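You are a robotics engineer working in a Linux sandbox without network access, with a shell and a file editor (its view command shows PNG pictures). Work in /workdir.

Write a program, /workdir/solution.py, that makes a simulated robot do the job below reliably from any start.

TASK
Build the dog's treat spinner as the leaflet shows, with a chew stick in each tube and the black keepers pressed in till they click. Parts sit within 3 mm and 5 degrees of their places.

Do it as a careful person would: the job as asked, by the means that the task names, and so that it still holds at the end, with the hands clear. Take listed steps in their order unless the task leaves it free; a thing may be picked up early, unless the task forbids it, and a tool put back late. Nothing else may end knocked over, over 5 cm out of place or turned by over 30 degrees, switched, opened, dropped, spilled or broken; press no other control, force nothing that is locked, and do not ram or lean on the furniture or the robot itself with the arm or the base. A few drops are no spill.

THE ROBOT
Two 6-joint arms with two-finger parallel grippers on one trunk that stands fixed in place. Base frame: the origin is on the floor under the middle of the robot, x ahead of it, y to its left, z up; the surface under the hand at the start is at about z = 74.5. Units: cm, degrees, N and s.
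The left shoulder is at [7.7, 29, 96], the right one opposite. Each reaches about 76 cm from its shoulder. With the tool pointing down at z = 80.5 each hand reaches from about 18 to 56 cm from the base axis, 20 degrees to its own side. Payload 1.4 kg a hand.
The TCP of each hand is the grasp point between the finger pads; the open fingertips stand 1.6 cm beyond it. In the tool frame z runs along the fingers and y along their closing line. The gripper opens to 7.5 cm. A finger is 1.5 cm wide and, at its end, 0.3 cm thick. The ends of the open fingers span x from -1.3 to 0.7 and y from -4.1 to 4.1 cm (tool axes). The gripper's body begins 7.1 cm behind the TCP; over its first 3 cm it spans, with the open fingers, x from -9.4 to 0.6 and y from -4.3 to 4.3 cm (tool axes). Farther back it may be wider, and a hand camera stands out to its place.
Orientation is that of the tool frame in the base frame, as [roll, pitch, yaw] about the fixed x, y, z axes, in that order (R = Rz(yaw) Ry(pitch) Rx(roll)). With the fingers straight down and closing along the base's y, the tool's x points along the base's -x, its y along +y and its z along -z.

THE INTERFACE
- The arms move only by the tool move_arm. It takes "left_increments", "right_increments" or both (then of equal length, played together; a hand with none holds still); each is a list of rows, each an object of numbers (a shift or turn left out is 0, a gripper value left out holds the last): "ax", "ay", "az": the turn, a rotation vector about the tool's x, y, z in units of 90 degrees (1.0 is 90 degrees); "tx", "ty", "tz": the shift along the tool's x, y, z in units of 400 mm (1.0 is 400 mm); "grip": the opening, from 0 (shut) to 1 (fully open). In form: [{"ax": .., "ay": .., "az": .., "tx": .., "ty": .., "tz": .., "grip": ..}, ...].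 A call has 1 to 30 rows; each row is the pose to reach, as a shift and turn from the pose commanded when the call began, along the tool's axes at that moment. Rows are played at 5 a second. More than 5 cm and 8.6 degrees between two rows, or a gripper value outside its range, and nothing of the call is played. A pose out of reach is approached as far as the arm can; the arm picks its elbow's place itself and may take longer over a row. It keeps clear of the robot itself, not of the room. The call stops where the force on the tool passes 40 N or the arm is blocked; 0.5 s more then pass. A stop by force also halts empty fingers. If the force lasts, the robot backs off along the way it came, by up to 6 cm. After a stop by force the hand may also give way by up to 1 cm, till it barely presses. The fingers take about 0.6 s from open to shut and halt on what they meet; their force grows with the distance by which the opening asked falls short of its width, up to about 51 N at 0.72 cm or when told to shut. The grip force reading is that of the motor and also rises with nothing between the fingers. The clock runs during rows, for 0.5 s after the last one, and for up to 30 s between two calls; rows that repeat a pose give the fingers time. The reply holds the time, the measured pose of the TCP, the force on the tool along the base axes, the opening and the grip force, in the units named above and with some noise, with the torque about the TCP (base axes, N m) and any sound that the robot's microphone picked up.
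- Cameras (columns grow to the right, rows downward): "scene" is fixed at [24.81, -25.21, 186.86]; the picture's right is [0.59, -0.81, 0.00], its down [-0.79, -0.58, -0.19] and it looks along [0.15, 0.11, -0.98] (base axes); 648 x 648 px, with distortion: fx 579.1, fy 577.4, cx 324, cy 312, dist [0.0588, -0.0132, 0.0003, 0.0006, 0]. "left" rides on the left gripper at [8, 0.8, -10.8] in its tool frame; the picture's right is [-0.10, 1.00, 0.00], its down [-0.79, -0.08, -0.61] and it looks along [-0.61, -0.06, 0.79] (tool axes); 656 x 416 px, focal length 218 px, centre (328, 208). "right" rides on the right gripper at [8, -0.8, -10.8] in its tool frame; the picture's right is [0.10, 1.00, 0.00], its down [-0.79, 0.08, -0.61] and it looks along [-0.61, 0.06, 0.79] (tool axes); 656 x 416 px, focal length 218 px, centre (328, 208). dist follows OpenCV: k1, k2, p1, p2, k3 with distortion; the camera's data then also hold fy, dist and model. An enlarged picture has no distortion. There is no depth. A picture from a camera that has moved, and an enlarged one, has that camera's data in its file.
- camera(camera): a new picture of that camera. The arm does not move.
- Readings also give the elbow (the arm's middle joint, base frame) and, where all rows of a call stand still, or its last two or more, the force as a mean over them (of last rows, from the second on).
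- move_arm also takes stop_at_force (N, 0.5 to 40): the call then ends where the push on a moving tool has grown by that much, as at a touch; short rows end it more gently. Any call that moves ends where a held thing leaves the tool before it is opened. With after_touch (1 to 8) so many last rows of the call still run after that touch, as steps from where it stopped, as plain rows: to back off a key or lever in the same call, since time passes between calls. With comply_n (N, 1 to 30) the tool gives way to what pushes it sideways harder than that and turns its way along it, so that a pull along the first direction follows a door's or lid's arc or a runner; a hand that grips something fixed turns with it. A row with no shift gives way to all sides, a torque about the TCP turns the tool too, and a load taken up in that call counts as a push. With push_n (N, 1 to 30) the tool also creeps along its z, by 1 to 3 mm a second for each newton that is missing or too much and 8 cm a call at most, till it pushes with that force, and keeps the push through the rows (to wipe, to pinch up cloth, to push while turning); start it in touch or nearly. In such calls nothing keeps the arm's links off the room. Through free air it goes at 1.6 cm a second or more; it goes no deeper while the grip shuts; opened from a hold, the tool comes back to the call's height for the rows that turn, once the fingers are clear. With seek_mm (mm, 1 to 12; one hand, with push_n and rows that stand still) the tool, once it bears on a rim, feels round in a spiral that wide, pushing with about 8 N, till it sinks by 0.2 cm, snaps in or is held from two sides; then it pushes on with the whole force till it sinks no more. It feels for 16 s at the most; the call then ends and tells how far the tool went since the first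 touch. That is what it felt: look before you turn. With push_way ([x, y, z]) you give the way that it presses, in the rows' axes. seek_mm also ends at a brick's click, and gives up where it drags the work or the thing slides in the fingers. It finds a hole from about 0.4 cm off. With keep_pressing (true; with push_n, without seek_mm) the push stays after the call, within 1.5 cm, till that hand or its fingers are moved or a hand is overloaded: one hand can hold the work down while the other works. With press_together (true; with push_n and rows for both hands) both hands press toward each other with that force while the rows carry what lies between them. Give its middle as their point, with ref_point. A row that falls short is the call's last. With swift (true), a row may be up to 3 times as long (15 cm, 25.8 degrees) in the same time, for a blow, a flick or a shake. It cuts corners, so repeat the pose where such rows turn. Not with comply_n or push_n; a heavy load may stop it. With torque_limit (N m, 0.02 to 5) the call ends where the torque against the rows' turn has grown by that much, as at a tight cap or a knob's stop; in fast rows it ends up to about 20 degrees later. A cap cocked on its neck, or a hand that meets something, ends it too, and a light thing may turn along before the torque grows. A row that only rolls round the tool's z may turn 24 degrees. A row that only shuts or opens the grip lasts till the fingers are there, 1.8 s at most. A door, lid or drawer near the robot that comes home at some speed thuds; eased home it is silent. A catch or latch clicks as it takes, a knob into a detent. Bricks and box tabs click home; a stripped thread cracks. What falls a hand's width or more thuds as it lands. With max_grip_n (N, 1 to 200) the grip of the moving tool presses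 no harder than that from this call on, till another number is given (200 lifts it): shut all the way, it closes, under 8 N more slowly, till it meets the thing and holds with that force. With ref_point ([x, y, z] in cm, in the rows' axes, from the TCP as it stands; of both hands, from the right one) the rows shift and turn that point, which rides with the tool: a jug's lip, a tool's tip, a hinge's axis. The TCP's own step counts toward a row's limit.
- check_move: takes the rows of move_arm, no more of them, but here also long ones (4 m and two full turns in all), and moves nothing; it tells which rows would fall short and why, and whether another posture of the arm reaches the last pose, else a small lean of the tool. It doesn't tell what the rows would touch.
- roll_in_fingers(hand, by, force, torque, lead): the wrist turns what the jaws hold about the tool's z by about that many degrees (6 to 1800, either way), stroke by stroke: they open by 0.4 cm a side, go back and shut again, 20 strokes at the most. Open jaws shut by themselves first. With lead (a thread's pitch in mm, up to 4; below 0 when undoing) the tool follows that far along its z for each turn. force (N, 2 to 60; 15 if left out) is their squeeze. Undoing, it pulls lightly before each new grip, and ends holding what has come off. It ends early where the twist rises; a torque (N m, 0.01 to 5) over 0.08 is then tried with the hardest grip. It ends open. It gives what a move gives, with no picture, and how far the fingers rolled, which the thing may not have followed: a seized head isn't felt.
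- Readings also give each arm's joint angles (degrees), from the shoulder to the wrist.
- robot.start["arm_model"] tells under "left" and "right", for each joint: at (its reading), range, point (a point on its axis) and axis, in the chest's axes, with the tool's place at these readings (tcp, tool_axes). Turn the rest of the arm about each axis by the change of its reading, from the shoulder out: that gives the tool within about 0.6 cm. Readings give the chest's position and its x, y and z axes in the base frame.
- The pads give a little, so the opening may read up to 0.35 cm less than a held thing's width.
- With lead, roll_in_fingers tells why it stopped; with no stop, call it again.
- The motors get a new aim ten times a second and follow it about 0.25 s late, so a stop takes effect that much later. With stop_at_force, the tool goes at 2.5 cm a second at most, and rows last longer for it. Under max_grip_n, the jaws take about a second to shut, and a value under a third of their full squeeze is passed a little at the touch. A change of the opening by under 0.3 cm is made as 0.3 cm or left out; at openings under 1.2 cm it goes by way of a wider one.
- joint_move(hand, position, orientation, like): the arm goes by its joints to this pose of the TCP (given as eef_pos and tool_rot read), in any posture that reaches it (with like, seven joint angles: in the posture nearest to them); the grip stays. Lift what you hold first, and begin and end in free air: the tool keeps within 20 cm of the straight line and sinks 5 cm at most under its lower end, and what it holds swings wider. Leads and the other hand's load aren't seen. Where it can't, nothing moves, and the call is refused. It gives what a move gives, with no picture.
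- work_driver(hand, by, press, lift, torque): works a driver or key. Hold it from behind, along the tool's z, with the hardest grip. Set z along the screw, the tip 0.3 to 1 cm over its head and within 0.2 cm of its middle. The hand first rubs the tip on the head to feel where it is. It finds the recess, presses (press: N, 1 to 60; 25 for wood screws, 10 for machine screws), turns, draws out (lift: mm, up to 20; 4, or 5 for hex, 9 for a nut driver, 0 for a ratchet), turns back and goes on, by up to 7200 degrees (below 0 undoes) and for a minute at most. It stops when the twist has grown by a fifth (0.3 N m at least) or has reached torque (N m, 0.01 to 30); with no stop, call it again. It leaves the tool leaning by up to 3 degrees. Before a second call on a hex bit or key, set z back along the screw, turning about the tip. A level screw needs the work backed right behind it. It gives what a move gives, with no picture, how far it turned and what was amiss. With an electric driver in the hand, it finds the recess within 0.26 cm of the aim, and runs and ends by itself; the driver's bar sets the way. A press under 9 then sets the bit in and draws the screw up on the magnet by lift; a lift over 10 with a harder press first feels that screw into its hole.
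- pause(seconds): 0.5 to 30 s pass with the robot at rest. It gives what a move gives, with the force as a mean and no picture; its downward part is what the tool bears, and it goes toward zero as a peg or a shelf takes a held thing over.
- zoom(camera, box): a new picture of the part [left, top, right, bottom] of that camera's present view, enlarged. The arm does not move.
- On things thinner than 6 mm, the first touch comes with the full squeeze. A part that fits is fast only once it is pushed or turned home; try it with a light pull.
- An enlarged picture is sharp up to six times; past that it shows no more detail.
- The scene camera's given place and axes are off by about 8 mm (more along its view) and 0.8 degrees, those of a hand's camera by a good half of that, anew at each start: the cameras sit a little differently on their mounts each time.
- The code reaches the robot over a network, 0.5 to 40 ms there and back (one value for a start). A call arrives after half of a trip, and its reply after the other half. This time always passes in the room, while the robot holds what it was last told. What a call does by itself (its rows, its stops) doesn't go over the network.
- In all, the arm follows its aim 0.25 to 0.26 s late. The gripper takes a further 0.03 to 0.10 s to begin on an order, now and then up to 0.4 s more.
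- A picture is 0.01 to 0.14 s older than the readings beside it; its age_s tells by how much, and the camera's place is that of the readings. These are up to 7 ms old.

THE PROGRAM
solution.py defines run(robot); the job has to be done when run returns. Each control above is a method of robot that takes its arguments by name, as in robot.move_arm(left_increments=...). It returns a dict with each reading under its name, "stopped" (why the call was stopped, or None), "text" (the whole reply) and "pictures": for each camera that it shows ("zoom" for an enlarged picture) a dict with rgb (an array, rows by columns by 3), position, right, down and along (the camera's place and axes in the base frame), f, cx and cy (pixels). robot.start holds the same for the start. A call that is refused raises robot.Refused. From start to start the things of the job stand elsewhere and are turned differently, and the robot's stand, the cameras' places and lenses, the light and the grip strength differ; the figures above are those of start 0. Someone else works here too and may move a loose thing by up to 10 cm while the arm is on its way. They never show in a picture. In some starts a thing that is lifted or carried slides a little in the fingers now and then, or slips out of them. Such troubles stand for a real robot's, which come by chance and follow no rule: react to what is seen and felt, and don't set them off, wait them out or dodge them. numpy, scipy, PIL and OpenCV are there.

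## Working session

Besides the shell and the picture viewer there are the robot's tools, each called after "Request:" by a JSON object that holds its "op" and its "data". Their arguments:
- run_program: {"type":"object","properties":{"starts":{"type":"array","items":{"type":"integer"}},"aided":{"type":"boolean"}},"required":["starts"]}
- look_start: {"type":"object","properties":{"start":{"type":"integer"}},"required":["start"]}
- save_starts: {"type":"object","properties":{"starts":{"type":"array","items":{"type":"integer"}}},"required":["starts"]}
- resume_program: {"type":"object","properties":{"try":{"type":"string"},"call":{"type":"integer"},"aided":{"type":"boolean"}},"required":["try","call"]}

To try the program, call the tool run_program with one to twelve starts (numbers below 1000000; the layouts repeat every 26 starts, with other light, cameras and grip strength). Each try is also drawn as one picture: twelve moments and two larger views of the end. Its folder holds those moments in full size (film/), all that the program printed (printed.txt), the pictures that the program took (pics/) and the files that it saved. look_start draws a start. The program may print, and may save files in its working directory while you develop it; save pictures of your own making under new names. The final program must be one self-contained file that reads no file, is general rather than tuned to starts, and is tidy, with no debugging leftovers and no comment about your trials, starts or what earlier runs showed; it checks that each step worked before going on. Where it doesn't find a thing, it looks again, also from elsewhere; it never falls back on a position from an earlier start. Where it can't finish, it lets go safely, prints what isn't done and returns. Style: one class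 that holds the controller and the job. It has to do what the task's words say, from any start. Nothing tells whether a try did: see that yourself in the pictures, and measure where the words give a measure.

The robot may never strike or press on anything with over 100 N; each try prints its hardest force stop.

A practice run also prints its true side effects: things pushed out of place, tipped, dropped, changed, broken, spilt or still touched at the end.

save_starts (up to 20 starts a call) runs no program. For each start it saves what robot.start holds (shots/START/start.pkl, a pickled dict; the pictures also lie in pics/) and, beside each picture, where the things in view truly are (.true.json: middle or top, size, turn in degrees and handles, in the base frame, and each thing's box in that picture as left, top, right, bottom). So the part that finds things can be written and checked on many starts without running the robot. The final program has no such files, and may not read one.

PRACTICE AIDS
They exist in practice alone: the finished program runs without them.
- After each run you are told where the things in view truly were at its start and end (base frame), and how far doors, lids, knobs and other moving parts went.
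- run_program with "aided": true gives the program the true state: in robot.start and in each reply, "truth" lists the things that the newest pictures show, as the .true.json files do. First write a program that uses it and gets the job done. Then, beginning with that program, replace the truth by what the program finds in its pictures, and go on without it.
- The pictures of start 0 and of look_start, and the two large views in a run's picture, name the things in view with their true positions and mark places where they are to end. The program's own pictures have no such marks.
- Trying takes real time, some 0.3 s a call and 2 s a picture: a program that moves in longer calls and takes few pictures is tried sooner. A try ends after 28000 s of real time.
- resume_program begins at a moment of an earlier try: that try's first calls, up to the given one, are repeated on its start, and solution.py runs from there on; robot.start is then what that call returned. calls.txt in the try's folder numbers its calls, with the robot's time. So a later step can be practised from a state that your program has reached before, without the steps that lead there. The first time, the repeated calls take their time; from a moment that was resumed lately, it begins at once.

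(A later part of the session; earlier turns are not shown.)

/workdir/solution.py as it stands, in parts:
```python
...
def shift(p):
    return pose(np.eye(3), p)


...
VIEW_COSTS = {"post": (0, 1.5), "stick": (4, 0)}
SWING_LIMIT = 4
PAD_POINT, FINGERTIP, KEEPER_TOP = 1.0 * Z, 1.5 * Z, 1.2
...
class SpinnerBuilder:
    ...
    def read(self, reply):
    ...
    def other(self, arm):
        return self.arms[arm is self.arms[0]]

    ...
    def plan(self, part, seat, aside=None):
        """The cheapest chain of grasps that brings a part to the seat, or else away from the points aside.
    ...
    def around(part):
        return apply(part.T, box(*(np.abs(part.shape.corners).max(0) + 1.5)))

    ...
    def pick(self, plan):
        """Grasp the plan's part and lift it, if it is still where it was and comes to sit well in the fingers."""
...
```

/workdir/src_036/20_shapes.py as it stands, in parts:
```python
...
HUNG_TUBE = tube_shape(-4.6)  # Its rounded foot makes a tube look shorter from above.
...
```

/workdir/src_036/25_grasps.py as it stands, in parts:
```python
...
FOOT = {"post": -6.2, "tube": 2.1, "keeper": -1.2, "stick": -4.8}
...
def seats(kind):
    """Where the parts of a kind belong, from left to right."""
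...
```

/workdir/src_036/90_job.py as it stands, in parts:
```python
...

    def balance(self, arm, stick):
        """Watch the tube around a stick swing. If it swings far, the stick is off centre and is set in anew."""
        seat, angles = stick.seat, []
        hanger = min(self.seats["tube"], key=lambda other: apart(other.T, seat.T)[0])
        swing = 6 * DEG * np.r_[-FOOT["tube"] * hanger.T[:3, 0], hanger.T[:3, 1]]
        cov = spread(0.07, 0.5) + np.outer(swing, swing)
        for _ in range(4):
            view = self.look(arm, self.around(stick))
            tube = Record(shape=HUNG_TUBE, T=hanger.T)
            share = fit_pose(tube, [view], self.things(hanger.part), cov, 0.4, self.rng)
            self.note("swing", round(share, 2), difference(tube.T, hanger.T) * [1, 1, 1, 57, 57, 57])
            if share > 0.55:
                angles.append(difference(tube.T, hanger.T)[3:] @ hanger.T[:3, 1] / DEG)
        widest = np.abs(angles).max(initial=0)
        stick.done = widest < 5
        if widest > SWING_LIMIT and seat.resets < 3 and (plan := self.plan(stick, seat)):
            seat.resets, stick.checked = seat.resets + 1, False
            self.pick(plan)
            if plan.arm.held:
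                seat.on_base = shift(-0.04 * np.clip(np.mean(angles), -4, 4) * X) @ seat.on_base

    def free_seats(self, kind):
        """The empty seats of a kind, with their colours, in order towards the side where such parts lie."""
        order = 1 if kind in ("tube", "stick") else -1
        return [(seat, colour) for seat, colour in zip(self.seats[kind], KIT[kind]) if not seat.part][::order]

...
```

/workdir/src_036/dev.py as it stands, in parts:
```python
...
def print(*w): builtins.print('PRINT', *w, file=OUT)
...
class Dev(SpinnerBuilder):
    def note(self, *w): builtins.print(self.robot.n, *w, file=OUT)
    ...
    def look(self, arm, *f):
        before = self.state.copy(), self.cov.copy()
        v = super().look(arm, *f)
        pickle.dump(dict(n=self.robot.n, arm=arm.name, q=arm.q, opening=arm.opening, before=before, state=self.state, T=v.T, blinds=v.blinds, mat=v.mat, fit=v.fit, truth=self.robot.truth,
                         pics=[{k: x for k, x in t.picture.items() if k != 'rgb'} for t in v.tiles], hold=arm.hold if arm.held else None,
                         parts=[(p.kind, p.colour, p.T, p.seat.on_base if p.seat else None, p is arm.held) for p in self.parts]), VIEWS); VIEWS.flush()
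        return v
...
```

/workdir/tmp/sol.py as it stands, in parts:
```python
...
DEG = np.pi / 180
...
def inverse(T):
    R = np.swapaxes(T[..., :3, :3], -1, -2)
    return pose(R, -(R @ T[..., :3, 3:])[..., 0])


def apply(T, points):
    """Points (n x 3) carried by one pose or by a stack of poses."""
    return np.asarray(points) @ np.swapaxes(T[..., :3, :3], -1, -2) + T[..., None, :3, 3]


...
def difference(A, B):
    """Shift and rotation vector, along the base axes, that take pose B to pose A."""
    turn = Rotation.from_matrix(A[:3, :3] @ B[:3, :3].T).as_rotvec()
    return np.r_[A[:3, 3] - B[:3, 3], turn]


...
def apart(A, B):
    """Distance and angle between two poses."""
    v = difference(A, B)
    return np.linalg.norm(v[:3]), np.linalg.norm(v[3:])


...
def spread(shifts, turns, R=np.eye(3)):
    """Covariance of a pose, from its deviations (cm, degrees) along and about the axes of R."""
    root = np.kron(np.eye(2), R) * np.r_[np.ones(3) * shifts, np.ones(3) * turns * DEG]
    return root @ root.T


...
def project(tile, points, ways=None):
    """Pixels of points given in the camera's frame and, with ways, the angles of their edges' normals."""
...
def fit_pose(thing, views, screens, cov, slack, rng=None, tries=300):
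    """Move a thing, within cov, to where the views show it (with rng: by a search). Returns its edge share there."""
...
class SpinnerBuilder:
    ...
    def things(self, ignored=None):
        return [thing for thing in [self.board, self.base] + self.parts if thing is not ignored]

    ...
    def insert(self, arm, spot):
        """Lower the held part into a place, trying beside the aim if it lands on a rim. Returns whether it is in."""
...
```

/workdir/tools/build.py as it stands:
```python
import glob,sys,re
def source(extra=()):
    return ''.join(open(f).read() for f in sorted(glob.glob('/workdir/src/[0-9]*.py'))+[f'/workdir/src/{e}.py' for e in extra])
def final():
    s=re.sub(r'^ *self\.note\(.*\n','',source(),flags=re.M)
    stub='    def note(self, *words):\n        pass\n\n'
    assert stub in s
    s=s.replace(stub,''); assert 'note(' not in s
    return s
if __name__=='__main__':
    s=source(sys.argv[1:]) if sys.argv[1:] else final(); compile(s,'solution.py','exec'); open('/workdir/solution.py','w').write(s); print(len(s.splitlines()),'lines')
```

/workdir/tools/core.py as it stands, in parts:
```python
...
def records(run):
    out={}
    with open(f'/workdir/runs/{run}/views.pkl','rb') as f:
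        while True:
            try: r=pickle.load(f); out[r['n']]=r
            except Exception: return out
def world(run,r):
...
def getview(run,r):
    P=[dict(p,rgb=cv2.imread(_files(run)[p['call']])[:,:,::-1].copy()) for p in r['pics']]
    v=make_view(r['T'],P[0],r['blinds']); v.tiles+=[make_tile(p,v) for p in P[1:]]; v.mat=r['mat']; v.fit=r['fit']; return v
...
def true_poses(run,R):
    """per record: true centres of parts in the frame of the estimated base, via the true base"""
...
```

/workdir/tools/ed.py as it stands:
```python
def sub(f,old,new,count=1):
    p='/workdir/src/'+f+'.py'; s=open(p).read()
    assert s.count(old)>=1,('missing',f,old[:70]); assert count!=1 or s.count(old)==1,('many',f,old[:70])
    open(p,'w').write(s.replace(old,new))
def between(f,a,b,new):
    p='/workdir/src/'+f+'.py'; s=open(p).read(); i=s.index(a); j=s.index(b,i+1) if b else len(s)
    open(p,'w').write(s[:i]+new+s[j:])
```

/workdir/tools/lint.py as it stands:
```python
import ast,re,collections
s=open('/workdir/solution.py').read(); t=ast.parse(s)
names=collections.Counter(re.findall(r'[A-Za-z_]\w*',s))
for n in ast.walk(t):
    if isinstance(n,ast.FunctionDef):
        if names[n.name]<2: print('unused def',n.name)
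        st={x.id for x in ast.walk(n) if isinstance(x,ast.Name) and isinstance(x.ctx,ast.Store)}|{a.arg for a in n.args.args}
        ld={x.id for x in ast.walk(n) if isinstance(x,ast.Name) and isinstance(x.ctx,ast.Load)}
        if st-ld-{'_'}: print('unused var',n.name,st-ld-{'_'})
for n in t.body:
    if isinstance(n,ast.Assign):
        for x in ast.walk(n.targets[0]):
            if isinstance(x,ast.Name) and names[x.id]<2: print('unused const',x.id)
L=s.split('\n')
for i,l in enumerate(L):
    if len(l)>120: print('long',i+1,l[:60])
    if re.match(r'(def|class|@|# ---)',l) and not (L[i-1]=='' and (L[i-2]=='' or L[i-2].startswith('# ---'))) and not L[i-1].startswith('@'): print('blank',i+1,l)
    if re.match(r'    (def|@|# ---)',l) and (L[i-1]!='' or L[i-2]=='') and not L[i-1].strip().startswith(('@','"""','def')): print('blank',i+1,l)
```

```bash
cd /workdir && sed -n 120,162p src/20_shapes.py; sed -n 105,135p src/25_grasps.py; cat > tmp/c7.py <<'E'
import sys; sys.path.insert(0,'/workdir/tools')
from core import *
np.set_printoptions(precision=2,suppress=True,linewidth=200)
for run in sys.argv[1:]:
    R=records(run); TP=true_poses(run,R)
    f=f'/workdir/runs/{run}/log.txt'
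    if not os.path.exists(f): f=f'/workdir/runs/{run}/printed.txt'
    L=[l for l in open(f)]
    groups=[]
    for l in L:
        if 'INSPECT stick' in l: groups.append([])
        if ' swing ' in l: groups[-1].append(int(l.split()[0]))
    for g in groups:
        out=[]
        for n in g:
            k=max(k for k in R if k<=n); r=R[k]; b,arm=world(run,r); v=getview(run,r)
            t=v.tiles[-1]
            sticks=[p for p in b.parts if p.kind=='stick' and p.seat]
            st=min(sticks,key=lambda p:np.linalg.norm(project(t,apply(inverse(v.T),[p.T[:3,3]]))[0]-np.array(t.free.shape[::-1])/2))
            hanger=min(b.seats['tube'],key=lambda o:apart(o.T,st.seat.T)[0])
            swing = 6 * DEG * np.r_[-FOOT["tube"] * hanger.T[:3, 0], hanger.T[:3, 1]]
            cov = spread(0.07, 0.5) + np.outer(swing, swing)
            tube = Record(shape=HUNG_TUBE, T=hanger.T)
            share = fit_pose(tube, [v], b.things(hanger.part), cov, 0.4, b.rng)
            centred = st.T = tube.T@inverse(hanger.T)@st.seat.T
            s2=fit_pose(st,[v],b.things(),spread((1,1,0.02),0.2),0.4)
            d=(st.T-centred)[:2,3]
            out.append(np.r_[d,s2,difference(tube.T, hanger.T)[4]/DEG])
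        tr=[(c[:2]-b.base.T[:2,3]-(0,st.seat.on_base[1,3]),t['tilt']) for kind,c,t in TP[k] if kind=='stick' and np.linalg.norm(c-st.seat.T[:3,3])<2]
        out=np.array(out)
        if len(out): print(run,g[0],'mean',out[:,:2].mean(0),'sd',out[:,:2].std(0),'share',out[:,2].mean().round(2),'ang',out[:,3].round(1),'true',tr,flush=True)
E
python3 tmp/c7.py 034_start2021 034_start2023 034_start2026 034_start2049
```

```text
                       boxes + [drum(1.7, 0, 2.0, 8) + cup for cup in CUPS], [drum(1.1, 0, 2.0) + cup for cup in CUPS])


def base_shape():
    bone = np.vstack([arc(0.93, BASE_TOP, 143, -90) + (0.76, 3.33, 0), (0.75, 0, BASE_TOP)])
    return plank_shape([box(8.5, 13.5, (0, BASE_TOP))], [oblong(0, y, BASE_TOP, 1.41, 0.61) for y in POST_Y],
                       [bone * (i, j, 1) - 5.69 * X for i in (1, -1) for j in (1, -1)])


def post_shape():
    prong = np.vstack([box((0.44, 2), 0.89, (4.2, 5.98)), box((0.66, 2), 0.89, (4.2, 6.2))])
    tenon = np.vstack([box(1.4, 0.61, (-6.0, -4.6)), box(1.2, 0.45, (-6.2, -4.6))])
    return make_shape([box(2, 0.89, (-4.6, 4.2)), prong, prong * (-1, 1, 1), tenon], 0.25,
                      blocks=[box(2, 0.9, (-4.6, 6.2)), box(1.4, 0.6, (-6.2, -4.6))])


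def keeper_shape():
    cap = box(1.98, 0.87, (-0.18, 1.2))
    tongue = np.vstack([box(0.4, 0.78, (-1.05, -0.18)), box(0.25, 0.78, (-1.2, -0.18))])
    shape = make_shape([rounded(cap, 0.15), tongue], 0.15, blocks=[cap, box(0.4, 0.8, (-1.2, -0.2))])
    shape.crease[:] = False
    return shape


def tube_shape(foot=-4.75):
    lay, axle = rot(0, 90 * DEG), 2.1 * Z
    pins = [drum(radius, side * start, side * end, 16) @ lay + axle
            for side in (1, -1) for radius, start, end in ((0.41, 2.02, 3.0), (0.72, 1.75, 2.02))]
    return make_shape([drum(1.9, foot, 4.75, 48)] + pins, 0.2, [arc(1.54, 4.75)],
                      [drum(1.8, -4.75, 4.7, 20), box(0.4, 3.0, 0.4) + axle], [drum(1.55, -4.5, 4.75)])


def stick_shape():
    return make_shape([drum(0.95, -4.8, 4.8)], 0.3, blocks=[drum(1.0, -4.8, 4.8, 12)], blur=0.12)


SHAPES = {"board": board_shape(), "base": base_shape(), "post": post_shape(), "keeper": keeper_shape(),
          "tube": tube_shape(), "stick": stick_shape()}
HUNG_TUBE = tube_shape(-4.6)  # Its rounded foot makes a tube look shorter from above.


# ---------------------------------------------------------------- arms

    poses = [spot.T @ pose(rot(axis, side * angle)) for axis in range(3) for side in (1, -1)
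             if abs(spot.T[2, axis]) < 0.5 and not spot.entry]
    ground = apply(spot.T, corners)[:, 2].min()
    poses = [shift((ground - apply(T, corners)[:, 2].min()) * Z) @ T for T in poses]
    return [place(T, spot.cost + 2, proud=spot.proud) for T in poses]


def seats(kind):
    """Where the parts of a kind belong, from left to right."""
    rows, z, entry, proud, way = {"post": (POST_Y, 6.8, 1.6, 0, (0, 0, 3.5)),
                                  "tube": (TUBE_Y, 9.3, 2.0, 0, (-5, 0, 2.7)),
                                  "keeper": (POST_Y, 13.2, 1.0, 0, (0, 0, 3.0)),
                                  "stick": (TUBE_Y, 10.8, 8.1, 0.28, (0, 0, 9.8))}[kind]
    return [place(shift((0, y, z)), 0, entry, proud, way, True, kind == "keeper") for y in rows]


def fingertip_turns(step):
    """Orientations of the tool, step degrees apart, in which its shut fingertips may push on something."""
    around = range(0, 360, step)
    turns = np.array(list(itertools.product(around, np.arange(0, 76, step / 2), around))) * DEG
    return rot(2, turns[:, 0]) @ rot(1, turns[:, 1]) @ rot(2, turns[:, 2]) @ POINT_DOWN, turns[:, 1]


def pushed(part, contact, way):
    """The poses that a part goes through as a point of it is pushed along way, in six steps."""
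    poses, size = [part.T], np.hypot(*(part.shape.core @ part.T[:2, :3].T).T).mean() + 0.3
    for point in np.linspace(contact, contact + way, 6, endpoint=False):
        lever = (point - poses[-1][:3, 3]) * (1, 1, 0)
        move = (size ** 2 * way + (lever @ way) * lever) / (size ** 2 + lever @ lever) / 6
        poses.append(twist(np.r_[move, np.cross(lever, move) / size ** 2], poses[-1][:3, 3]) @ poses[-1])
    return np.array(poses)
034_start2021 1038 mean [ 0.04 -0.04] sd [0. 0.] share 0.71 ang [0.4 0.4 0.4 0.4] true [(array([ 0.1, -0.1]), 1)]
034_start2021 1084 mean [-0.01  0.02] sd [0.01 0.  ] share 0.74 ang [0.1 0.1 0.1 0.1] true [(array([0.1, 0. ]), 0)]
034_start2021 1137 mean [0.15 0.32] sd [0. 0.] share 0.72 ang [1.9 1.9 1.9 1.9] true [(array([0.2, 0.3]), 2)]
034_start2021 1148 mean [-0.03  0.03] sd [0. 0.] share 0.74 ang [0.6 0.7 0.7 0.7] true [(array([0.1, 0. ]), 1)]
034_start2021 1160 mean [ 0.04 -0.01] sd [0.01 0.01] share 0.74 ang [0.7 0.8 0.8 0.8] true [(array([ 0.1, -0.1]), 1)]
034_start2021 1172 mean [0.1  0.31] sd [0.01 0.  ] share 0.72 ang [1.6 1.7 1.7 1.7] true [(array([0.2, 0.3]), 2)]
034_start2023 1002 mean [0.03 0.08] sd [0. 0.] share 0.73 ang [0.8 0.8 0.8 0.8] true [(array([0.1, 0. ]), 1)]
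034_start2023 1051 mean [ 0.02 -0.01] sd [0. 0.] share 0.68 ang [1.3 1.4 1.4 1.4] true [(array([0.1, 0. ]), 1)]
034_start2023 1125 mean [-0.05  0.12] sd [0. 0.] share 0.6 ang [0.2 0.2 0.1 0.1] true [(array([0.1, 0. ]), 0)]
034_start2023 1136 mean [ 0.03 -0.01] sd [0. 0.] share 0.65 ang [1.5 1.4 1.4 1.4] true [(array([0.1, 0. ]), 1)]
034_start2023 1147 mean [0.03 0.08] sd [0.   0.01] share 0.7 ang [1.3 1.3 1.3 1.3] true [(array([0.1, 0. ]), 1)]
034_start2023 1158 mean [-0.03  0.12] sd [0. 0.] share 0.57 ang [0.2 0.1 0.1 0.1] true [(array([0.1, 0. ]), 0)]
034_start2026 1049 mean [-0.2   0.09] sd [0.01 0.02] share 0.68 ang [-0.2 -3.7 -1.3 -2.4] true [(array([-0.1, -0. ]), 3)]
034_start2026 1103 mean [0.01 0.03] sd [0.   0.01] share 0.74 ang [0.7 0.7 0.8 0.8] true [(array([ 0.1, -0.1]), 1)]
034_start2026 1152 mean [-0.01  0.07] sd [0. 0.] share 0.72 ang [0.4 0.4 0.4 0.3] true [(array([0.1, 0. ]), 1)]
034_start2026 1164 mean [0.02 0.07] sd [0.   0.01] share 0.75 ang [0.8 0.8 0.8 0.8] true [(array([ 0.1, -0.1]), 1)]
034_start2026 1176 mean [-0.02  0.07] sd [0. 0.] share 0.74 ang [0.6 0.6 0.5 0.5] true [(array([0.1, 0. ]), 1)]
034_start2026 1188 mean [-0.22  0.14] sd [0.   0.01] share 0.72 ang [-0.1 -3.9 -1.2 -2. ] true [(array([-0.1, -0. ]), 3)]
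034_start2049 900 mean [-0.11 -0.08] sd [0.   0.01] share 0.73 ang [ 0.  -0.8 -1.7 -0.3] true [(array([-0.1, -0.1]), 0)]
034_start2049 950 mean [-0.09  0.07] sd [0.01 0.01] share 0.73 ang [-0.9 -0.9 -0.9 -0.9] true [(array([0., 0.]), 1)]
034_start2049 1001 mean [-0.22  0.01] sd [0. 0.] share 0.7 ang [-2.  -1.9 -1.9 -1.9] true [(array([-0.2, -0.1]), 2)]
034_start2049 1012 mean [-0.11  0.07] sd [0. 0.] share 0.74 ang [-0.7 -0.7 -0.7 -0.7] true [(array([0., 0.]), 1)]
034_start2049 1023 mean [-0.21  0.02] sd [0. 0.] share 0.71 ang [-2.2 -2.2 -2.2 -2.2] true [(array([-0.2, -0.1]), 2)]
034_start2049 1034 mean [-0.1  -0.11] sd [0. 0.] share 0.71 ang [-0.7 -0.7 -0.7 -0.7] true [(array([ 0. , -0.1]), 1)]
```

```bash
cd /workdir && python3 - <<'E'
import sys; sys.path.insert(0,'tools')
from ed import *
s=open('src/90_job.py').read()
a=s.index('    def balance(self'); b=s.index('    def free_seats(self')
new='''    def watch_swing(self, arm, stick):
        """How far (degrees) the tube around a stick swings, and how far (x, y, 0) off its middle the stick stands."""
        hanger = min(self.seats["tube"], key=lambda other: apart(other.T, stick.T)[0])
        swing = 6 * DEG * np.r_[-FOOT["tube"] * hanger.T[:3, 0], hanger.T[:3, 1]]
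        cov, widest, offsets = spread(0.07, 0.5) + np.outer(swing, swing), 0.0, []
        for _ in range(4):
            view = self.look(arm, self.around(stick))
            tube = Record(shape=HUNG_TUBE, T=hanger.T)
            if fit_pose(tube, [view], self.things(hanger.part), cov, 0.4, self.rng) > 0.55:
                widest = max(widest, abs(difference(tube.T, hanger.T)[3:] @ hanger.T[:3, 1]) / DEG)
                inner = Record(shape=stick.shape, T=tube.T @ shift((stick.T - hanger.T)[2, 3] * Z))
                if fit_pose(inner, [view], self.things(stick), spread((1, 1, 0.02), 0.2), 0.4) > 0.45:
                    offsets.append((inverse(tube.T) @ inner.T)[:3, 3] * (1, 1, 0))
                self.note("swing", difference(tube.T, hanger.T) * [1, 1, 1, 57, 57, 57], *offsets[-1:])
        return widest, np.median(offsets or [0 * Z], 0)

    def balance(self, arm, stick):
        """Set a stick in anew if it stands off the middle of its tube or makes it swing far."""
        seat, (widest, offset) = stick.seat, self.watch_swing(arm, stick)
        stick.done = widest < 5
        uneven = widest > SWING_LIMIT or np.linalg.norm(offset) > OFFSET_LIMIT
        if uneven and seat.resets < 3 and (plan := self.plan(stick, seat)):
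            seat.resets, stick.checked = seat.resets + 1, False
            self.pick(plan)
            if plan.arm.held:
                seat.on_base = shift(-0.4 * offset.clip(-0.4, 0.4)) @ seat.on_base

'''
open('src/90_job.py','w').write(s[:a]+new+s[b:])
sub('25_grasps','SWING_LIMIT = 4','SWING_LIMIT, OFFSET_LIMIT = 4, 0.27')
E
cat src/dev.py; python3 tools/build.py dev && sed -i 's/SWING_LIMIT, OFFSET_LIMIT = 4, 0.27/SWING_LIMIT, OFFSET_LIMIT = 4, 0.12/' solution.py && grep -n "OFFSET_LIMIT" solution.py
```

```text
import pickle, time, traceback, builtins
np.set_printoptions(precision=2, suppress=True, linewidth=200, legacy='1.25')
OUT = open('log.txt', 'w', buffering=1); VIEWS = open('views.pkl', 'wb')
def print(*w): builtins.print('PRINT', *w, file=OUT)
_mt = make_tile
def make_tile(picture, view):
    t = _mt(picture, view); t.picture = picture; return t
class Spy:
    def __init__(s, robot, b=None): s.r = robot; s.start = robot.start; s.Refused = robot.Refused; s.n = 0; s.truth = None
    def __getattr__(s, name):
        def f(**k):
            s.n += 1
            if s.n == 1700: raise SystemExit
            try: r = getattr(s.r, name)(**k)
            except s.Refused: s.n -= 1; raise
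            if name == 'zoom': r['pictures']['zoom']['call'] = s.n
            if 'truth' in r and r['truth']: s.truth = r['truth']
            return r
        return f
class Dev(SpinnerBuilder):
    def note(self, *w): builtins.print(self.robot.n, *w, file=OUT)
    def extra(self):
        r = self.reply; return [l for l in r['text'].splitlines() if not l.startswith(('left', 'right', 'time', 'chest', 'stops so'))]
    def drive(self, arm, joints, opening=None, in_touch=False, **o):
        super().drive(arm, joints, opening, in_touch, **o)
        if len(joints): self.note('  drive', arm.name[0], len(joints), 't%.0f' % self.reply['time'], self.tool(arm)[:3, 3], 'err', difference(arm.reading, arm_frames(arm.name, np.array(joints[-1]))[-1]) * [1, 1, 1, 57, 57, 57], 'F', arm.force)
    def send(self, arm, rows, **o):
        try: super().send(arm, rows, **o)
        finally:
            if self.extra(): self.note('EXTRA', *self.extra())
    def recover(self):
        self.troubles = getattr(self, 'troubles', 0) + 1
        if self.troubles > 12: raise SystemExit
        super().recover()
    def grip(self, arm, opening, **o):
        super().grip(arm, opening, **o); self.note('  grip', opening, arm.opening, self.reply[arm.name + '_grasp_force'], 'F', arm.force)
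    def look(self, arm, *f):
        before = self.state.copy(), self.cov.copy()
        v = super().look(arm, *f)
        pickle.dump(dict(n=self.robot.n, arm=arm.name, q=arm.q, opening=arm.opening, before=before, state=self.state, T=v.T, blinds=v.blinds, mat=v.mat, fit=v.fit, truth=self.robot.truth,
                         pics=[{k: x for k, x in t.picture.items() if k != 'rgb'} for t in v.tiles], hold=arm.hold if arm.held else None,
                         parts=[(p.kind, p.colour, p.T, p.seat.on_base if p.seat else None, p is arm.held) for p in self.parts]), VIEWS); VIEWS.flush()
        return v
def run(robot):
    b = Dev(Spy(robot))
    try: b.build()
    except BaseException: b.note('CRASH', traceback.format_exc())
    try: b.note('TRUTH', [(t['name'][-5:], t['centre'], t.get('tilt')) for t in robot.camera(camera='scene').get('truth', [])])
    except Exception: pass
    import resource; b.note('END cpu', time.process_time(), 'rss', resource.getrusage(resource.RUSAGE_SELF).ru_maxrss // 1024)
2089 lines
374:SWING_LIMIT, OFFSET_LIMIT = 4, 0.12
1917:        uneven = widest > SWING_LIMIT or np.linalg.norm(offset) > OFFSET_LIMIT
```

Request:
{"op": "run_program", "data": {"starts": [2075,2030,2006], "aided": true}}

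```text
start 2075: the program ran to its end; ended at 1717 s after 1412 calls; force stops 0; side effects: none; picture: runs/037_start2075/film.png
truly, at the start (base frame, cm): forked post middle [45.3, 14.1, 77.0], turned 180.0 degrees; forked post middle [42.2, 21.9, 75.9], turned 0.0 degrees; forked post middle [46.0, -3.6, 76.2], turned -11.0 degrees; forked post middle [63.5, 10.7, 76.2], turned -148.0 degrees; treat tube middle [49.4, -55.3, 76.4], turned 169.0 degrees; chew stick middle [48.2, -28.5, 80.1], turned -90.0 degrees; treat tube middle [45.2, -10.7, 80.0], turned -131.0 degrees; chew stick middle [48.2, -35.5, 80.1], turned -90.0 degrees; treat tube middle [59.6, -34.8, 80.0], turned -69.0 degrees; chew stick middle [48.2, -42.5, 80.1], turned -90.0 degrees; axle keeper middle [44.0, 4.9, 76.2], turned -164.0 degrees; axle keeper middle [66.1, 24.5, 76.2], turned -46.0 degrees; axle keeper middle [45.4, 10.2, 76.2], turned 107.0 degrees; axle keeper middle [52.6, 22.4, 76.2], turned 160.0 degrees; tea towel middle [35.0, 70.2, 88.2], its own corners [[18.3, 81.5, 88.0], [18.5, 81.1, 88.2], [19.2, 81.2, 88.3], [19.6, 81.2, 88.6]], 27% lying open; ironing board middle [25.0, 70.0, 43.9], turned 0.0 degrees
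truly, at the end (base frame, cm): forked post middle [60.7, -4.4, 82.1], turned 90.0 degrees; forked post middle [60.7, -10.6, 82.1], turned -90.0 degrees; forked post middle [60.7, -16.8, 82.1], turned 90.0 degrees; forked post middle [60.7, 1.8, 82.1], turned -90.0 degrees; treat tube middle [60.7, -1.3, 84.6], turned 90.0 degrees; chew stick middle [60.7, -7.6, 86.1], turned -45.0 degrees; treat tube middle [60.7, -7.5, 84.6], turned -90.0 degrees; chew stick middle [60.7, -1.3, 86.1], turned -15.0 degrees; treat tube middle [60.7, -13.7, 84.6], turned -90.0 degrees; chew stick middle [60.8, -13.7, 86.1], turned -60.0 degrees; axle keeper middle [60.7, -4.4, 88.5], turned 90.0 degrees; axle keeper middle [60.7, -16.8, 88.5], turned 90.0 degrees; axle keeper middle [60.7, -10.6, 88.5], turned 90.0 degrees; axle keeper middle [60.7, 1.8, 88.5], turned 90.0 degrees; tea towel middle [35.0, 70.2, 88.2], its own corners [[18.3, 81.5, 88.0], [18.5, 81.1, 88.2], [19.2, 81.2, 88.3], [19.6, 81.2, 88.6]], 27% lying open; ironing board middle [25.0, 70.0, 43.9], turned 0.0 degrees

start 2030: the program ran to its end; ended at 1394 s after 1225 calls; force stops 0; side effects: none; picture: runs/037_start2030/film.png
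truly, at the start (base frame, cm): forked post middle [44.7, 38.4, 76.9], turned 0.0 degrees; forked post middle [64.6, 41.4, 76.2], turned -73.0 degrees; forked post middle [49.1, 44.6, 75.9], turned -90.0 degrees; forked post middle [55.5, 19.5, 77.1], turned -89.0 degrees; treat tube middle [64.5, -28.8, 80.0], turned 15.0 degrees; chew stick middle [48.2, -18.5, 80.1], turned -90.0 degrees; treat tube middle [54.1, -22.6, 80.0], turned 3.0 degrees; chew stick middle [48.2, -25.5, 80.1], turned -90.0 degrees; treat tube middle [55.5, -36.5, 80.0], turned -149.0 degrees; chew stick middle [48.2, -32.5, 80.1], turned -90.0 degrees; axle keeper middle [49.3, 15.8, 76.2], turned 7.0 degrees; axle keeper middle [43.4, 34.6, 76.2], turned 180.0 degrees; axle keeper middle [43.8, 10.2, 76.2], turned -174.0 degrees; axle keeper middle [66.9, 27.3, 76.2], turned -20.0 degrees; spinner work board middle [60.7, 2.5, 75.9], turned -90.0 degrees; spinner base middle [60.7, 2.5, 76.4], turned -90.0 degrees
truly, at the end (base frame, cm): forked post middle [60.7, -6.8, 82.1], turned 90.0 degrees; forked post middle [60.7, 11.8, 82.1], turned 90.0 degrees; forked post middle [60.7, -0.6, 82.1], turned 90.0 degrees; forked post middle [60.7, 5.6, 82.1], turned 90.0 degrees; treat tube middle [60.7, 8.7, 84.6], turned -90.0 degrees; chew stick middle [60.7, 8.7, 86.1], turned -92.0 degrees; treat tube middle [60.8, 2.5, 84.6], turned 90.0 degrees; chew stick middle [60.7, 2.5, 86.1], turned 14.0 degrees; treat tube middle [60.7, -3.7, 84.6], turned -91.0 degrees; chew stick middle [60.8, -3.8, 86.1], turned -89.0 degrees; axle keeper middle [60.7, -6.8, 88.5], turned -89.0 degrees; axle keeper middle [60.7, -0.6, 88.5], turned 90.0 degrees; axle keeper middle [60.7, 5.6, 88.5],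 turned 90.0 degrees; axle keeper middle [60.7, 11.8, 88.5], turned 90.0 degrees; ironing board middle [25.0, 80.0, 43.9], turned 0.0 degrees

start 2006: the program ran to its end; ended at 1069 s after 965 calls; force stops 0; side effects: none; picture: runs/037_start2006/film.png
truly, at the start (base frame, cm): forked post middle [49.3, 39.5, 76.2], turned -72.0 degrees; forked post middle [50.3, 29.5, 76.2], turned 17.0 degrees; forked post middle [28.5, 16.2, 76.2], turned 0.0 degrees; forked post middle [28.1, 8.8, 76.1], turned 0.0 degrees; treat tube middle [47.2, -34.3, 80.0], turned 180.0 degrees; chew stick middle [33.2, -18.5, 80.1], turned -90.0 degrees; treat tube middle [45.2, -16.1, 80.0], turned -149.0 degrees; chew stick middle [33.2, -25.5, 80.1], turned -90.0 degrees; treat tube middle [40.4, -24.4, 80.0], turned 88.0 degrees; chew stick middle [33.2, -32.5, 80.1], turned -90.0 degrees; axle keeper middle [47.1, 33.4, 76.2], turned -24.0 degrees; axle keeper middle [32.1, 44.9, 75.9], turned 90.0 degrees; axle keeper middle [34.0, 1.5, 76.2], turned -20.0 degrees; axle keeper middle [48.5, 24.7, 76.2], turned 49.0 degrees; spinner base middle [45.7, 2.5, 76.4], turned -90.0 degrees; spinner work board middle [45.7, 2.5, 75.9], turned -90.0 degrees
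truly, at the end (base frame, cm): forked post middle [45.7, -0.6, 82.1], turned -90.0 degrees; forked post middle [45.7, 11.8, 82.1], turned -91.0 degrees; forked post middle [45.7, 5.6, 82.1], turned -90.0 degrees; forked post middle [45.7, -6.8, 82.1], turned 90.0 degrees; treat tube middle [45.7, 8.7, 84.6], turned -90.0 degrees; chew stick middle [45.6, 8.7, 86.1], turned 13.0 degrees; treat tube middle [45.7, 2.5, 84.6], turned -90.0 degrees; chew stick middle [45.8, 2.5, 86.1], turned -118.0 degrees; treat tube middle [45.7, -3.7, 84.6], turned 90.0 degrees; chew stick middle [45.8, -3.8, 86.1], turned 16.0 degrees; axle keeper middle [45.7, 11.8, 88.5], turned 90.0 degrees; axle keeper middle [45.7, -0.6, 88.5], turned -90.0 degrees; axle keeper middle [45.7, -6.8, 88.5], turned -91.0 degrees; axle keeper middle [45.7, 5.6, 88.5], turned 90.0 degrees
```

```bash
cd /workdir && for r in runs/037*; do echo $r; grep -a "PLAN stick\|swing\|PRINT\|CRASH\|TRUTH" $r/log.txt | awk '/swing/{c++; if(c%4!=0) next} {print}' | sed -n '/PLAN stick/,$p' | cut -c1-110 | sed 's/ z \[.*//'; grep -a TRUTH $r/log.txt | grep -o "('stick[^)]*)\|(' tube[^)]*)" | tr '\n' ' '; echo; done
```

```text
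runs/037_start2006
617 PLAN stick left 6.1 2.0 [-12.46 -21.04   4.78]
670 swing [-0.01 -0.02  0.01 -0.07 -0.03  0.01] [-0.04  0.47  0.  ]
670 PLAN stick left 9.6 2.0 [-0.03  6.22 10.8 ]
724 swing [-0.01 -0.01 -0.03 -0.15  0.68  0.09] [ 0.11 -0.09  0.  ]
724 PLAN stick left 9.7 2.0 [-0.01  6.03 10.8 ]
778 swing [-0.06 -0.02  0.   -0.1   1.83 -0.01] [ 0.13 -0.21  0.  ]
778 PLAN stick left 9.6 2.0 [-0.04  6.06 10.8 ]
819 swing [-0.01 -0.01 -0.02 -0.06  1.11  0.01] [-0.13  0.03  0.  ]
819 PLAN stick right 6.4 2.0 [-12.52 -28.02   4.8 ]
873 swing [-0.03 -0.02  0.02 -0.    0.54 -0.02] [0.02 0.01 0.  ]
873 PLAN stick right 6.0 2.0 [-12.54 -35.07   4.86]
927 swing [-0.03  0.03  0.04 -0.03  0.18 -0.06] [-0.03 -0.05  0.  ]
939 swing [ 0.11  0.    0.04  0.01 -3.58  0.04] [-0.13  0.03  0.  ]
951 swing [-0.01  0.05  0.01  0.02  0.18 -0.03] [ 0.   -0.11  0.  ]
963 swing [-0.04 -0.03  0.02  0.02  0.53  0.02] [0.03 0.01 0.  ]
PRINT The spinner is built.
964 TRUTH [(' post', [45.7, -0.6, 82.1], 0), (' post', [45.7, 11.8, 82.1], 0), (' post', [45.7, 5.6, 82.1], 0)
(' tube', [45.7, 8.7, 84.6], 1) ('stick', [45.6, 8.7, 86.1], 1) (' tube', [45.7, 2.5, 84.6], 1) ('stick', [45.8, 2.5, 86.1], 1) (' tube', [45.7, -3.7, 84.6], 0) ('stick', [45.8, -3.8, 86.1], 0) 
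runs/037_start2030
898 PLAN stick left 21.0 2.0 [-12.47 -21.08   4.75]
945 swing [ 0.06 -0.01  0.   -0.01 -1.06 -0.04] [-0.09  0.02  0.  ]
945 PLAN stick right 26.8 2.0 [-12.5  -27.98   4.74]
993 swing [ 0.05  0.01 -0.   -0.    0.54 -0.01] [-0.05 -0.13  0.  ]
993 PLAN stick left 25.9 2.0 [ 0.   -0.03 10.8 ]
1047 swing [-0.06 -0.02  0.05 -0.03  3.32 -0.08] [ 0.12 -0.12  0.  ]
1047 PLAN stick left 25.9 2.0 [ 0.03  0.03 10.8 ]
1090 swing [ 0.03  0.03  0.02 -0.14 -0.61 -0.06] [-0.11  0.09  0.  ]
1090 PLAN stick left 26.0 2.0 [ 0.04  0.06 10.8 ]
1135 swing [ 0.01  0.04 -0.03  0.07  0.79  0.01] [-0.15 -0.06  0.  ]
1135 PLAN stick right 21.2 2.0 [-12.55 -35.1    4.98]
1189 swing [ 0.04  0.03  0.03 -0.06  0.58 -0.11] [-0.   -0.08  0.  ]
1200 swing [ 0.02  0.03  0.03 -0.04  0.51 -0.07] [-0.02 -0.08  0.  ]
1212 swing [ 0.06  0.   -0.03  0.03 -0.71 -0.03] [-0.09 -0.    0.  ]
1223 swing [ 0.07  0.05 -0.04  0.07 -0.58  0.01] [-0.11 -0.    0.  ]
PRINT The spinner is built.
1224 TRUTH [(' post', [60.7, -6.8, 82.1], 0), (' post', [60.7, 11.8, 82.1], 0), (' post', [60.7, -0.6, 82.1], 
(' tube', [60.7, 8.7, 84.6], 0) ('stick', [60.7, 8.7, 86.1], 0) (' tube', [60.8, 2.5, 84.6], 2) ('stick', [60.7, 2.5, 86.1], 2) (' tube', [60.7, -3.7, 84.6], 0) ('stick', [60.8, -3.8, 86.1], 0) 
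runs/037_start2075
1225 PLAN stick right 21.1 2.0 [-12.55 -28.04   4.74]
1271 swing [ 0.08  0.04 -0.01 -0.17 -0.2  -0.04] [-0.06  0.01  0.  ]
1271 PLAN stick right 12.5 2.0 [-12.52 -21.08   4.68]
1324 swing [ 0.02 -0.03  0.03  0.05  0.43  0.04] [-0.05 -0.01  0.  ]
1324 PLAN stick right 10.9 2.0 [-12.55 -35.09   4.82]
1377 swing [ 0.02  0.05 -0.02  0.   -0.16  0.01] [-0.03 -0.08  0.  ]
1388 swing [ 0.01  0.07 -0.02 -0.07 -0.19 -0.03] [-0.02 -0.12  0.  ]
1399 swing [-0.02  0.05 -0.03 -0.22 -0.67  0.09] [-0.02 -0.03  0.  ]
1410 swing [-0.04 -0.    0.02 -0.1  -0.22  0.05] [-0.04 -0.05  0.  ]
PRINT The spinner is built.
1411 TRUTH [(' post', [60.7, -4.4, 82.1], 0), (' post', [60.7, -10.6, 82.1], 0), (' post', [60.7, -16.8, 82.1]
(' tube', [60.7, -1.3, 84.6], 0) ('stick', [60.7, -7.6, 86.1], 0) (' tube', [60.7, -7.5, 84.6], 0) ('stick', [60.7, -1.3, 86.1], 0) (' tube', [60.7, -13.7, 84.6], 0) ('stick', [60.8, -13.7, 86.1], 0) 
```

```bash
cd /workdir && python3 - <<'E'
import sys; sys.path.insert(0,'tools')
from ed import *
sub('25_grasps','OFFSET_LIMIT = 4, 0.27','OFFSET_LIMIT = 4, 0.25')
sub('90_job','shift(-0.4 * offset.clip(-0.4, 0.4))','shift(-0.25 * offset.clip(-0.4, 0.4))')
E
python3 tools/build.py && python3 tools/lint.py; grep -n "OFFSET_LIMIT" solution.py; grep -c "note(" solution.py; sed -n '/def watch_swing/,/def free_seats/p' solution.py; cp solution.py solution_038.py; cp -r src src_038
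```

```text
2023 lines
unused def run
unused def __init__
374:SWING_LIMIT, OFFSET_LIMIT = 4, 0.25
1901:        uneven = widest > SWING_LIMIT or np.linalg.norm(offset) > OFFSET_LIMIT
0
    def watch_swing(self, arm, stick):
        """How far (degrees) the tube around a stick swings, and how far (x, y, 0) off its middle the stick stands."""
        hanger = min(self.seats["tube"], key=lambda other: apart(other.T, stick.T)[0])
        swing = 6 * DEG * np.r_[-FOOT["tube"] * hanger.T[:3, 0], hanger.T[:3, 1]]
        cov, widest, offsets = spread(0.07, 0.5) + np.outer(swing, swing), 0.0, []
        for _ in range(4):
            view = self.look(arm, self.around(stick))
            tube = Record(shape=HUNG_TUBE, T=hanger.T)
            if fit_pose(tube, [view], self.things(hanger.part), cov, 0.4, self.rng) > 0.55:
                widest = max(widest, abs(difference(tube.T, hanger.T)[3:] @ hanger.T[:3, 1]) / DEG)
                inner = Record(shape=stick.shape, T=tube.T @ shift((stick.T - hanger.T)[2, 3] * Z))
                if fit_pose(inner, [view], self.things(stick), spread((1, 1, 0.02), 0.2), 0.4) > 0.45:
                    offsets.append((inverse(tube.T) @ inner.T)[:3, 3] * (1, 1, 0))
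        return widest, np.median(offsets or [0 * Z], 0)

    def balance(self, arm, stick):
        """Set a stick in anew if it stands off the middle of its tube or makes it swing far."""
        seat, (widest, offset) = stick.seat, self.watch_swing(arm, stick)
        stick.done = widest < 5
        uneven = widest > SWING_LIMIT or np.linalg.norm(offset) > OFFSET_LIMIT
        if uneven and seat.resets < 3 and (plan := self.plan(stick, seat)):
            seat.resets, stick.checked = seat.resets + 1, False
            self.pick(plan)
            if plan.arm.held:
                seat.on_base = shift(-0.25 * offset.clip(-0.4, 0.4)) @ seat.on_base

    def free_seats(self, kind):
```

Request:
{"op": "run_program", "data": {"starts": [3016,3017,3018,3021,3022]}}

```text
start 3016: the program ran to its end; ended at 1004 s after 911 calls; force stops 0; side effects: none; picture: runs/038_start3016/film.png
truly, at the start (base frame, cm): forked post middle [54.1, 8.8, 81.5], turned 98.0 degrees; forked post middle [34.3, 20.0, 76.7], turned 0.0 degrees; forked post middle [51.4, 21.4, 76.2], turned 82.0 degrees; forked post middle [53.7, 32.4, 76.2], turned -122.0 degrees; treat tube middle [44.7, -54.8, 76.4], turned -13.0 degrees; chew stick middle [38.2, -28.5, 80.1], turned -90.0 degrees; treat tube middle [53.7, -30.2, 80.0], turned -141.0 degrees; chew stick middle [38.2, -35.5, 80.1], turned -90.0 degrees; treat tube middle [52.7, -38.9, 80.0], turned 133.0 degrees; chew stick middle [38.2, -42.5, 80.1], turned -90.0 degrees; axle keeper middle [32.9, 34.9, 75.7], turned 100.0 degrees; axle keeper middle [35.6, 5.3, 76.2], turned 93.0 degrees; axle keeper middle [57.5, 12.2, 76.2], turned -69.0 degrees; axle keeper middle [38.2, 13.2, 76.6], turned -90.0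 degrees; spinner work board middle [50.7, -7.5, 75.9], turned -90.0 degrees; spinner base middle [50.7, -7.5, 76.4], turned -90.0 degrees
truly, at the end (base frame, cm): forked post middle [50.7, -10.6, 82.1], turned 90.0 degrees; forked post middle [50.7, 1.8, 82.1], turned -90.0 degrees; forked post middle [50.7, -4.4, 82.1], turned -90.0 degrees; forked post middle [50.7, -16.8, 82.1], turned 90.0 degrees; treat tube middle [50.7, -1.2, 84.6], turned 91.0 degrees; chew stick middle [50.8, -13.6, 86.1], turned 14.0 degrees; treat tube middle [50.8, -7.6, 84.6], turned -91.0 degrees; chew stick middle [50.6, -7.5, 86.1], turned -104.0 degrees; treat tube middle [50.7, -13.7, 84.6], turned -90.0 degrees; chew stick middle [50.8, -1.4, 86.1], turned -1.0 degrees; axle keeper middle [50.7, -10.6, 88.5], turned 90.0 degrees; axle keeper middle [50.7, -4.4, 88.5], turned 90.0 degrees; axle keeper middle [50.7, 1.8, 88.5], turned 90.0 degrees; axle keeper middle [50.7, -16.8, 88.5], turned -90.0 degrees; tea towel middle [25.0, 70.2, 88.2], its own corners [[8.3, 81.5, 88.0], [8.5, 81.1, 88.2], [9.2, 81.2, 88.3], [9.6, 81.2, 88.6]], 27% lying open; ironing board middle [15.0, 70.0, 43.9], turned 0.0 degrees
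The post is not where it was.
The spinner is built.

start 3017: the program ran to its end; ended at 882 s after 795 calls; force stops 0; side effects: none; picture: runs/038_start3017/film.png
truly, at the start (base frame, cm): forked post middle [54.8, 40.0, 76.2], turned 49.0 degrees; forked post middle [36.7, 27.3, 77.3], turned -1.0 degrees; forked post middle [35.2, -2.3, 76.2], turned -10.0 degrees; forked post middle [48.6, 19.2, 77.0], turned 92.0 degrees; treat tube middle [50.5, -38.2, 80.0], turned -172.0 degrees; chew stick middle [38.2, -18.5, 80.1], turned -90.0 degrees; treat tube middle [44.1, -22.6, 80.0], turned 97.0 degrees; chew stick middle [38.2, -25.5, 80.1], turned -90.0 degrees; treat tube middle [41.2, -45.3, 76.4], turned 166.0 degrees; chew stick middle [38.2, -32.5, 80.1], turned -90.0 degrees; axle keeper middle [34.1, 36.6, 76.2], turned 178.0 degrees; axle keeper middle [38.4, 18.4, 76.2], turned 40.0 degrees; axle keeper middle [52.3, 34.2, 76.2], turned 105.0 degrees; axle keeper middle [36.6, 45.1, 75.8], turned 90.0 degrees; spinner work board middle [50.7, 2.5, 75.9], turned -90.0 degrees; spinner base middle [50.7, 2.5, 76.4], turned -90.0 degrees
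truly, at the end (base frame, cm): forked post middle [50.7, 5.6, 82.1], turned -90.0 degrees; forked post middle [50.7, -0.6, 82.1], turned -90.0 degrees; forked post middle [50.7, -6.8, 82.1], turned 90.0 degrees; forked post middle [50.7, 11.8, 82.1], turned -90.0 degrees; treat tube middle [50.7, 8.7, 84.6], turned -90.0 degrees; chew stick middle [50.9, 8.7, 86.1], turned -75.0 degrees; treat tube middle [50.7, 2.4, 84.6], turned 90.0 degrees; chew stick middle [50.7, 2.5, 86.1], turned 2.0 degrees; treat tube middle [50.7, -3.7, 84.6], turned -90.0 degrees; chew stick middle [50.8, -3.6, 86.1], turned -2.0 degrees; axle keeper middle [50.7, 5.6, 88.5], turned 90.0 degrees; axle keeper middle [50.7, -6.8, 88.5], turned -90.0 degrees; axle keeper middle [50.7, 11.8, 88.5], turned 90.0 degrees; axle keeper middle [50.7, -0.6, 88.5], turned 90.0 degrees
The keeper is not where it was.
The spinner is built.

start 3018: the program ran to its end; ended at 1179 s after 1000 calls; force stops 0; side effects: none; picture: runs/038_start3018/film.png
truly, at the start (base frame, cm): forked post middle [44.7, 38.4, 76.9], turned 0.0 degrees; forked post middle [64.6, 41.4, 76.2], turned -73.0 degrees; forked post middle [49.1, 44.6, 75.9], turned -90.0 degrees; forked post middle [55.5, 19.5, 77.1], turned -89.0 degrees; treat tube middle [64.5, -28.8, 80.0], turned 15.0 degrees; chew stick middle [48.2, -18.5, 80.1], turned -90.0 degrees; treat tube middle [54.1, -22.6, 80.0], turned 3.0 degrees; chew stick middle [48.2, -25.5, 80.1], turned -90.0 degrees; treat tube middle [55.5, -36.5, 80.0], turned -149.0 degrees; chew stick middle [48.2, -32.5, 80.1], turned -90.0 degrees; axle keeper middle [49.3, 15.8, 76.2], turned 7.0 degrees; axle keeper middle [43.4, 34.6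, 76.2], turned 180.0 degrees; axle keeper middle [43.8, 10.2, 76.2], turned -174.0 degrees; axle keeper middle [66.9, 27.3, 76.2], turned -20.0 degrees; tea towel middle [35.0, 80.2, 88.2], its own corners [[18.3, 91.5, 88.0], [18.5, 91.1, 88.2], [19.2, 91.2, 88.3], [19.6, 91.2, 88.6]], 27% lying open; ironing board middle [25.0, 80.0, 43.9], turned 0.0 degrees
truly, at the end (base frame, cm): forked post middle [60.6, -6.8, 82.1], turned 90.0 degrees; forked post middle [60.7, 11.7, 82.1], turned 90.0 degrees; forked post middle [60.7, -0.6, 82.1], turned 90.0 degrees; forked post middle [60.7, 5.6, 82.1], turned 90.0 degrees; treat tube middle [60.7, 8.7, 84.6], turned -90.0 degrees; chew stick middle [60.6, 8.8, 86.1], turned -75.0 degrees; treat tube middle [60.6, 2.5, 84.6], turned 90.0 degrees; chew stick middle [60.7, 2.4, 86.1], turned -90.0 degrees; treat tube middle [60.7, -3.8, 84.6], turned -91.0 degrees; chew stick middle [60.6, -3.8, 86.1], turned -92.0 degrees; axle keeper middle [60.7, -0.6, 88.5], turned 89.0 degrees; axle keeper middle [60.6, -6.8, 88.5], turned -90.0 degrees; axle keeper middle [60.7, 5.6, 88.5], turned 90.0 degrees; axle keeper middle [60.7, 11.7, 88.5], turned 89.0 degrees; tea towel middle [35.0, 80.2, 88.2], its own corners [[18.3, 91.5, 88.0], [18.5, 91.1, 88.2], [19.2, 91.2, 88.3], [19.6, 91.2, 88.6]], 27% lying open
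The spinner is built.

start 3021: the program ran to its end; ended at 925 s after 771 calls; force stops 0; side effects: none; picture: runs/038_start3021/film.png
truly, at the start (base frame, cm): forked post middle [53.0, 33.6, 76.2], turned 105.0 degrees; forked post middle [37.7, -0.8, 81.5], turned -54.0 degrees; forked post middle [32.7, 24.1, 76.0], turned 0.0 degrees; forked post middle [50.9, 27.5, 81.5], turned 78.0 degrees; treat tube middle [58.3, -51.2, 76.4], turned -168.0 degrees; chew stick middle [38.2, -23.5, 80.1], turned -90.0 degrees; treat tube middle [36.1, -8.3, 80.0], turned -107.0 degrees; chew stick middle [38.2, -30.5, 80.1], turned -90.0 degrees; treat tube middle [53.5, -32.7, 80.0], turned -105.0 degrees; chew stick middle [38.2, -37.5, 80.1], turned -90.0 degrees; axle keeper middle [41.5, 29.5, 76.2], turned -179.0 degrees; axle keeper middle [34.4, 11.0, 76.2], turned 146.0 degrees; axle keeper middle [38.8, 10.8, 76.2], turned 176.0 degrees; axle keeper middle [53.7, 18.8, 76.2], turned -113.0 degrees; spinner base middle [50.7, -2.5, 76.4], turned -90.0 degrees; spinner work board middle [50.7, -2.5, 75.9], turned -90.0 degrees
truly, at the end (base frame, cm): forked post middle [50.7, 0.6, 82.1], turned -90.0 degrees; forked post middle [50.7, -11.8, 82.1], turned 89.0 degrees; forked post middle [50.7, 6.8, 82.1], turned -90.0 degrees; forked post middle [50.7, -5.6, 82.1], turned 90.0 degrees; treat tube middle [50.8, 3.7, 84.6], turned 90.0 degrees; chew stick middle [50.7, -2.6, 86.1], turned -32.0 degrees; treat tube middle [50.7, -2.6, 84.6], turned -90.0 degrees; chew stick middle [50.8, -8.7, 86.1], turned -104.0 degrees; treat tube middle [50.7, -8.8, 84.6], turned -90.0 degrees; chew stick middle [50.6, 3.6, 86.1],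 turned -85.0 degrees; axle keeper middle [50.7, -5.6, 88.5], turned 90.0 degrees; axle keeper middle [50.7, -11.8, 88.5], turned -93.0 degrees; axle keeper middle [50.7, 0.6, 88.5], turned 90.0 degrees; axle keeper middle [50.7, 6.8, 88.5], turned 90.0 degrees; tea towel middle [25.0, 75.2, 88.2], its own corners [[8.3, 86.5, 88.0], [8.5, 86.1, 88.2], [9.2, 86.2, 88.3], [9.6, 86.2, 88.6]], 27% lying open
Stopped: stopped in row 26 (left hand): the held thing left the tool; the commanded pose is now the measured one
The keeper is not where it was.
The spinner is built.

start 3022: the program ran to its end; ended at 1024 s after 873 calls; force stops 0; side effects: none; picture: runs/038_start3022/film.png
truly, at the start (base frame, cm): forked post middle [32.4, 38.0, 75.9], turned 0.0 degrees; forked post middle [34.8, 26.3, 76.9], turned 0.0 degrees; forked post middle [56.0, 26.0, 76.2], turned -31.0 degrees; forked post middle [39.8, 3.2, 76.2], turned -87.0 degrees; treat tube middle [52.6, -50.9, 76.4], turned 175.0 degrees; chew stick middle [38.2, -23.5, 80.1], turned -90.0 degrees; treat tube middle [34.6, -10.7, 80.0], turned -133.0 degrees; chew stick middle [38.2, -30.5, 80.1], turned -90.0 degrees; treat tube middle [52.7, -31.4, 80.0], turned -69.0 degrees; chew stick middle [38.2, -37.5, 80.1], turned -90.0 degrees; axle keeper middle [54.9, 35.3, 76.2], turned 105.0 degrees; axle keeper middle [42.7, 20.8, 76.2], turned -5.0 degrees; axle keeper middle [37.3, 11.6, 76.2], turned -154.0 degrees; axle keeper middle [52.6, 20.7, 76.2], turned 73.0 degrees; spinner base middle [50.7, -2.5, 76.4], turned -90.0 degrees; spinner work board middle [50.7, -2.5, 75.9], turned -90.0 degrees
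truly, at the end (base frame, cm): forked post middle [50.7, -5.6, 82.1], turned -90.0 degrees; forked post middle [50.7, -11.8, 82.1], turned 90.0 degrees; forked post middle [50.7, 0.6, 82.1], turned -90.0 degrees; forked post middle [50.7, 6.8, 82.1], turned -90.0 degrees; treat tube middle [50.7, 3.6, 84.6], turned -90.0 degrees; chew stick middle [50.7, -8.7, 86.1], turned -13.0 degrees; treat tube middle [50.7, -2.6, 84.6], turned -90.0 degrees; chew stick middle [50.8, -2.5, 86.1], turned -2.0 degrees; treat tube middle [50.7, -8.7, 84.6], turned 89.0 degrees; chew stick middle [50.8, 3.6, 86.1], turned -91.0 degrees; axle keeper middle [50.7, 0.6, 88.5], turned 90.0 degrees; axle keeper middle [50.7, -11.8, 88.5], turned -90.0 degrees; axle keeper middle [50.7, -5.6, 88.5], turned 89.0 degrees; axle keeper middle [50.7, 6.8, 88.5], turned 90.0 degrees; ironing board middle [15.0, 75.0, 43.9], turned 0.0 degrees
The spinner is built.
```

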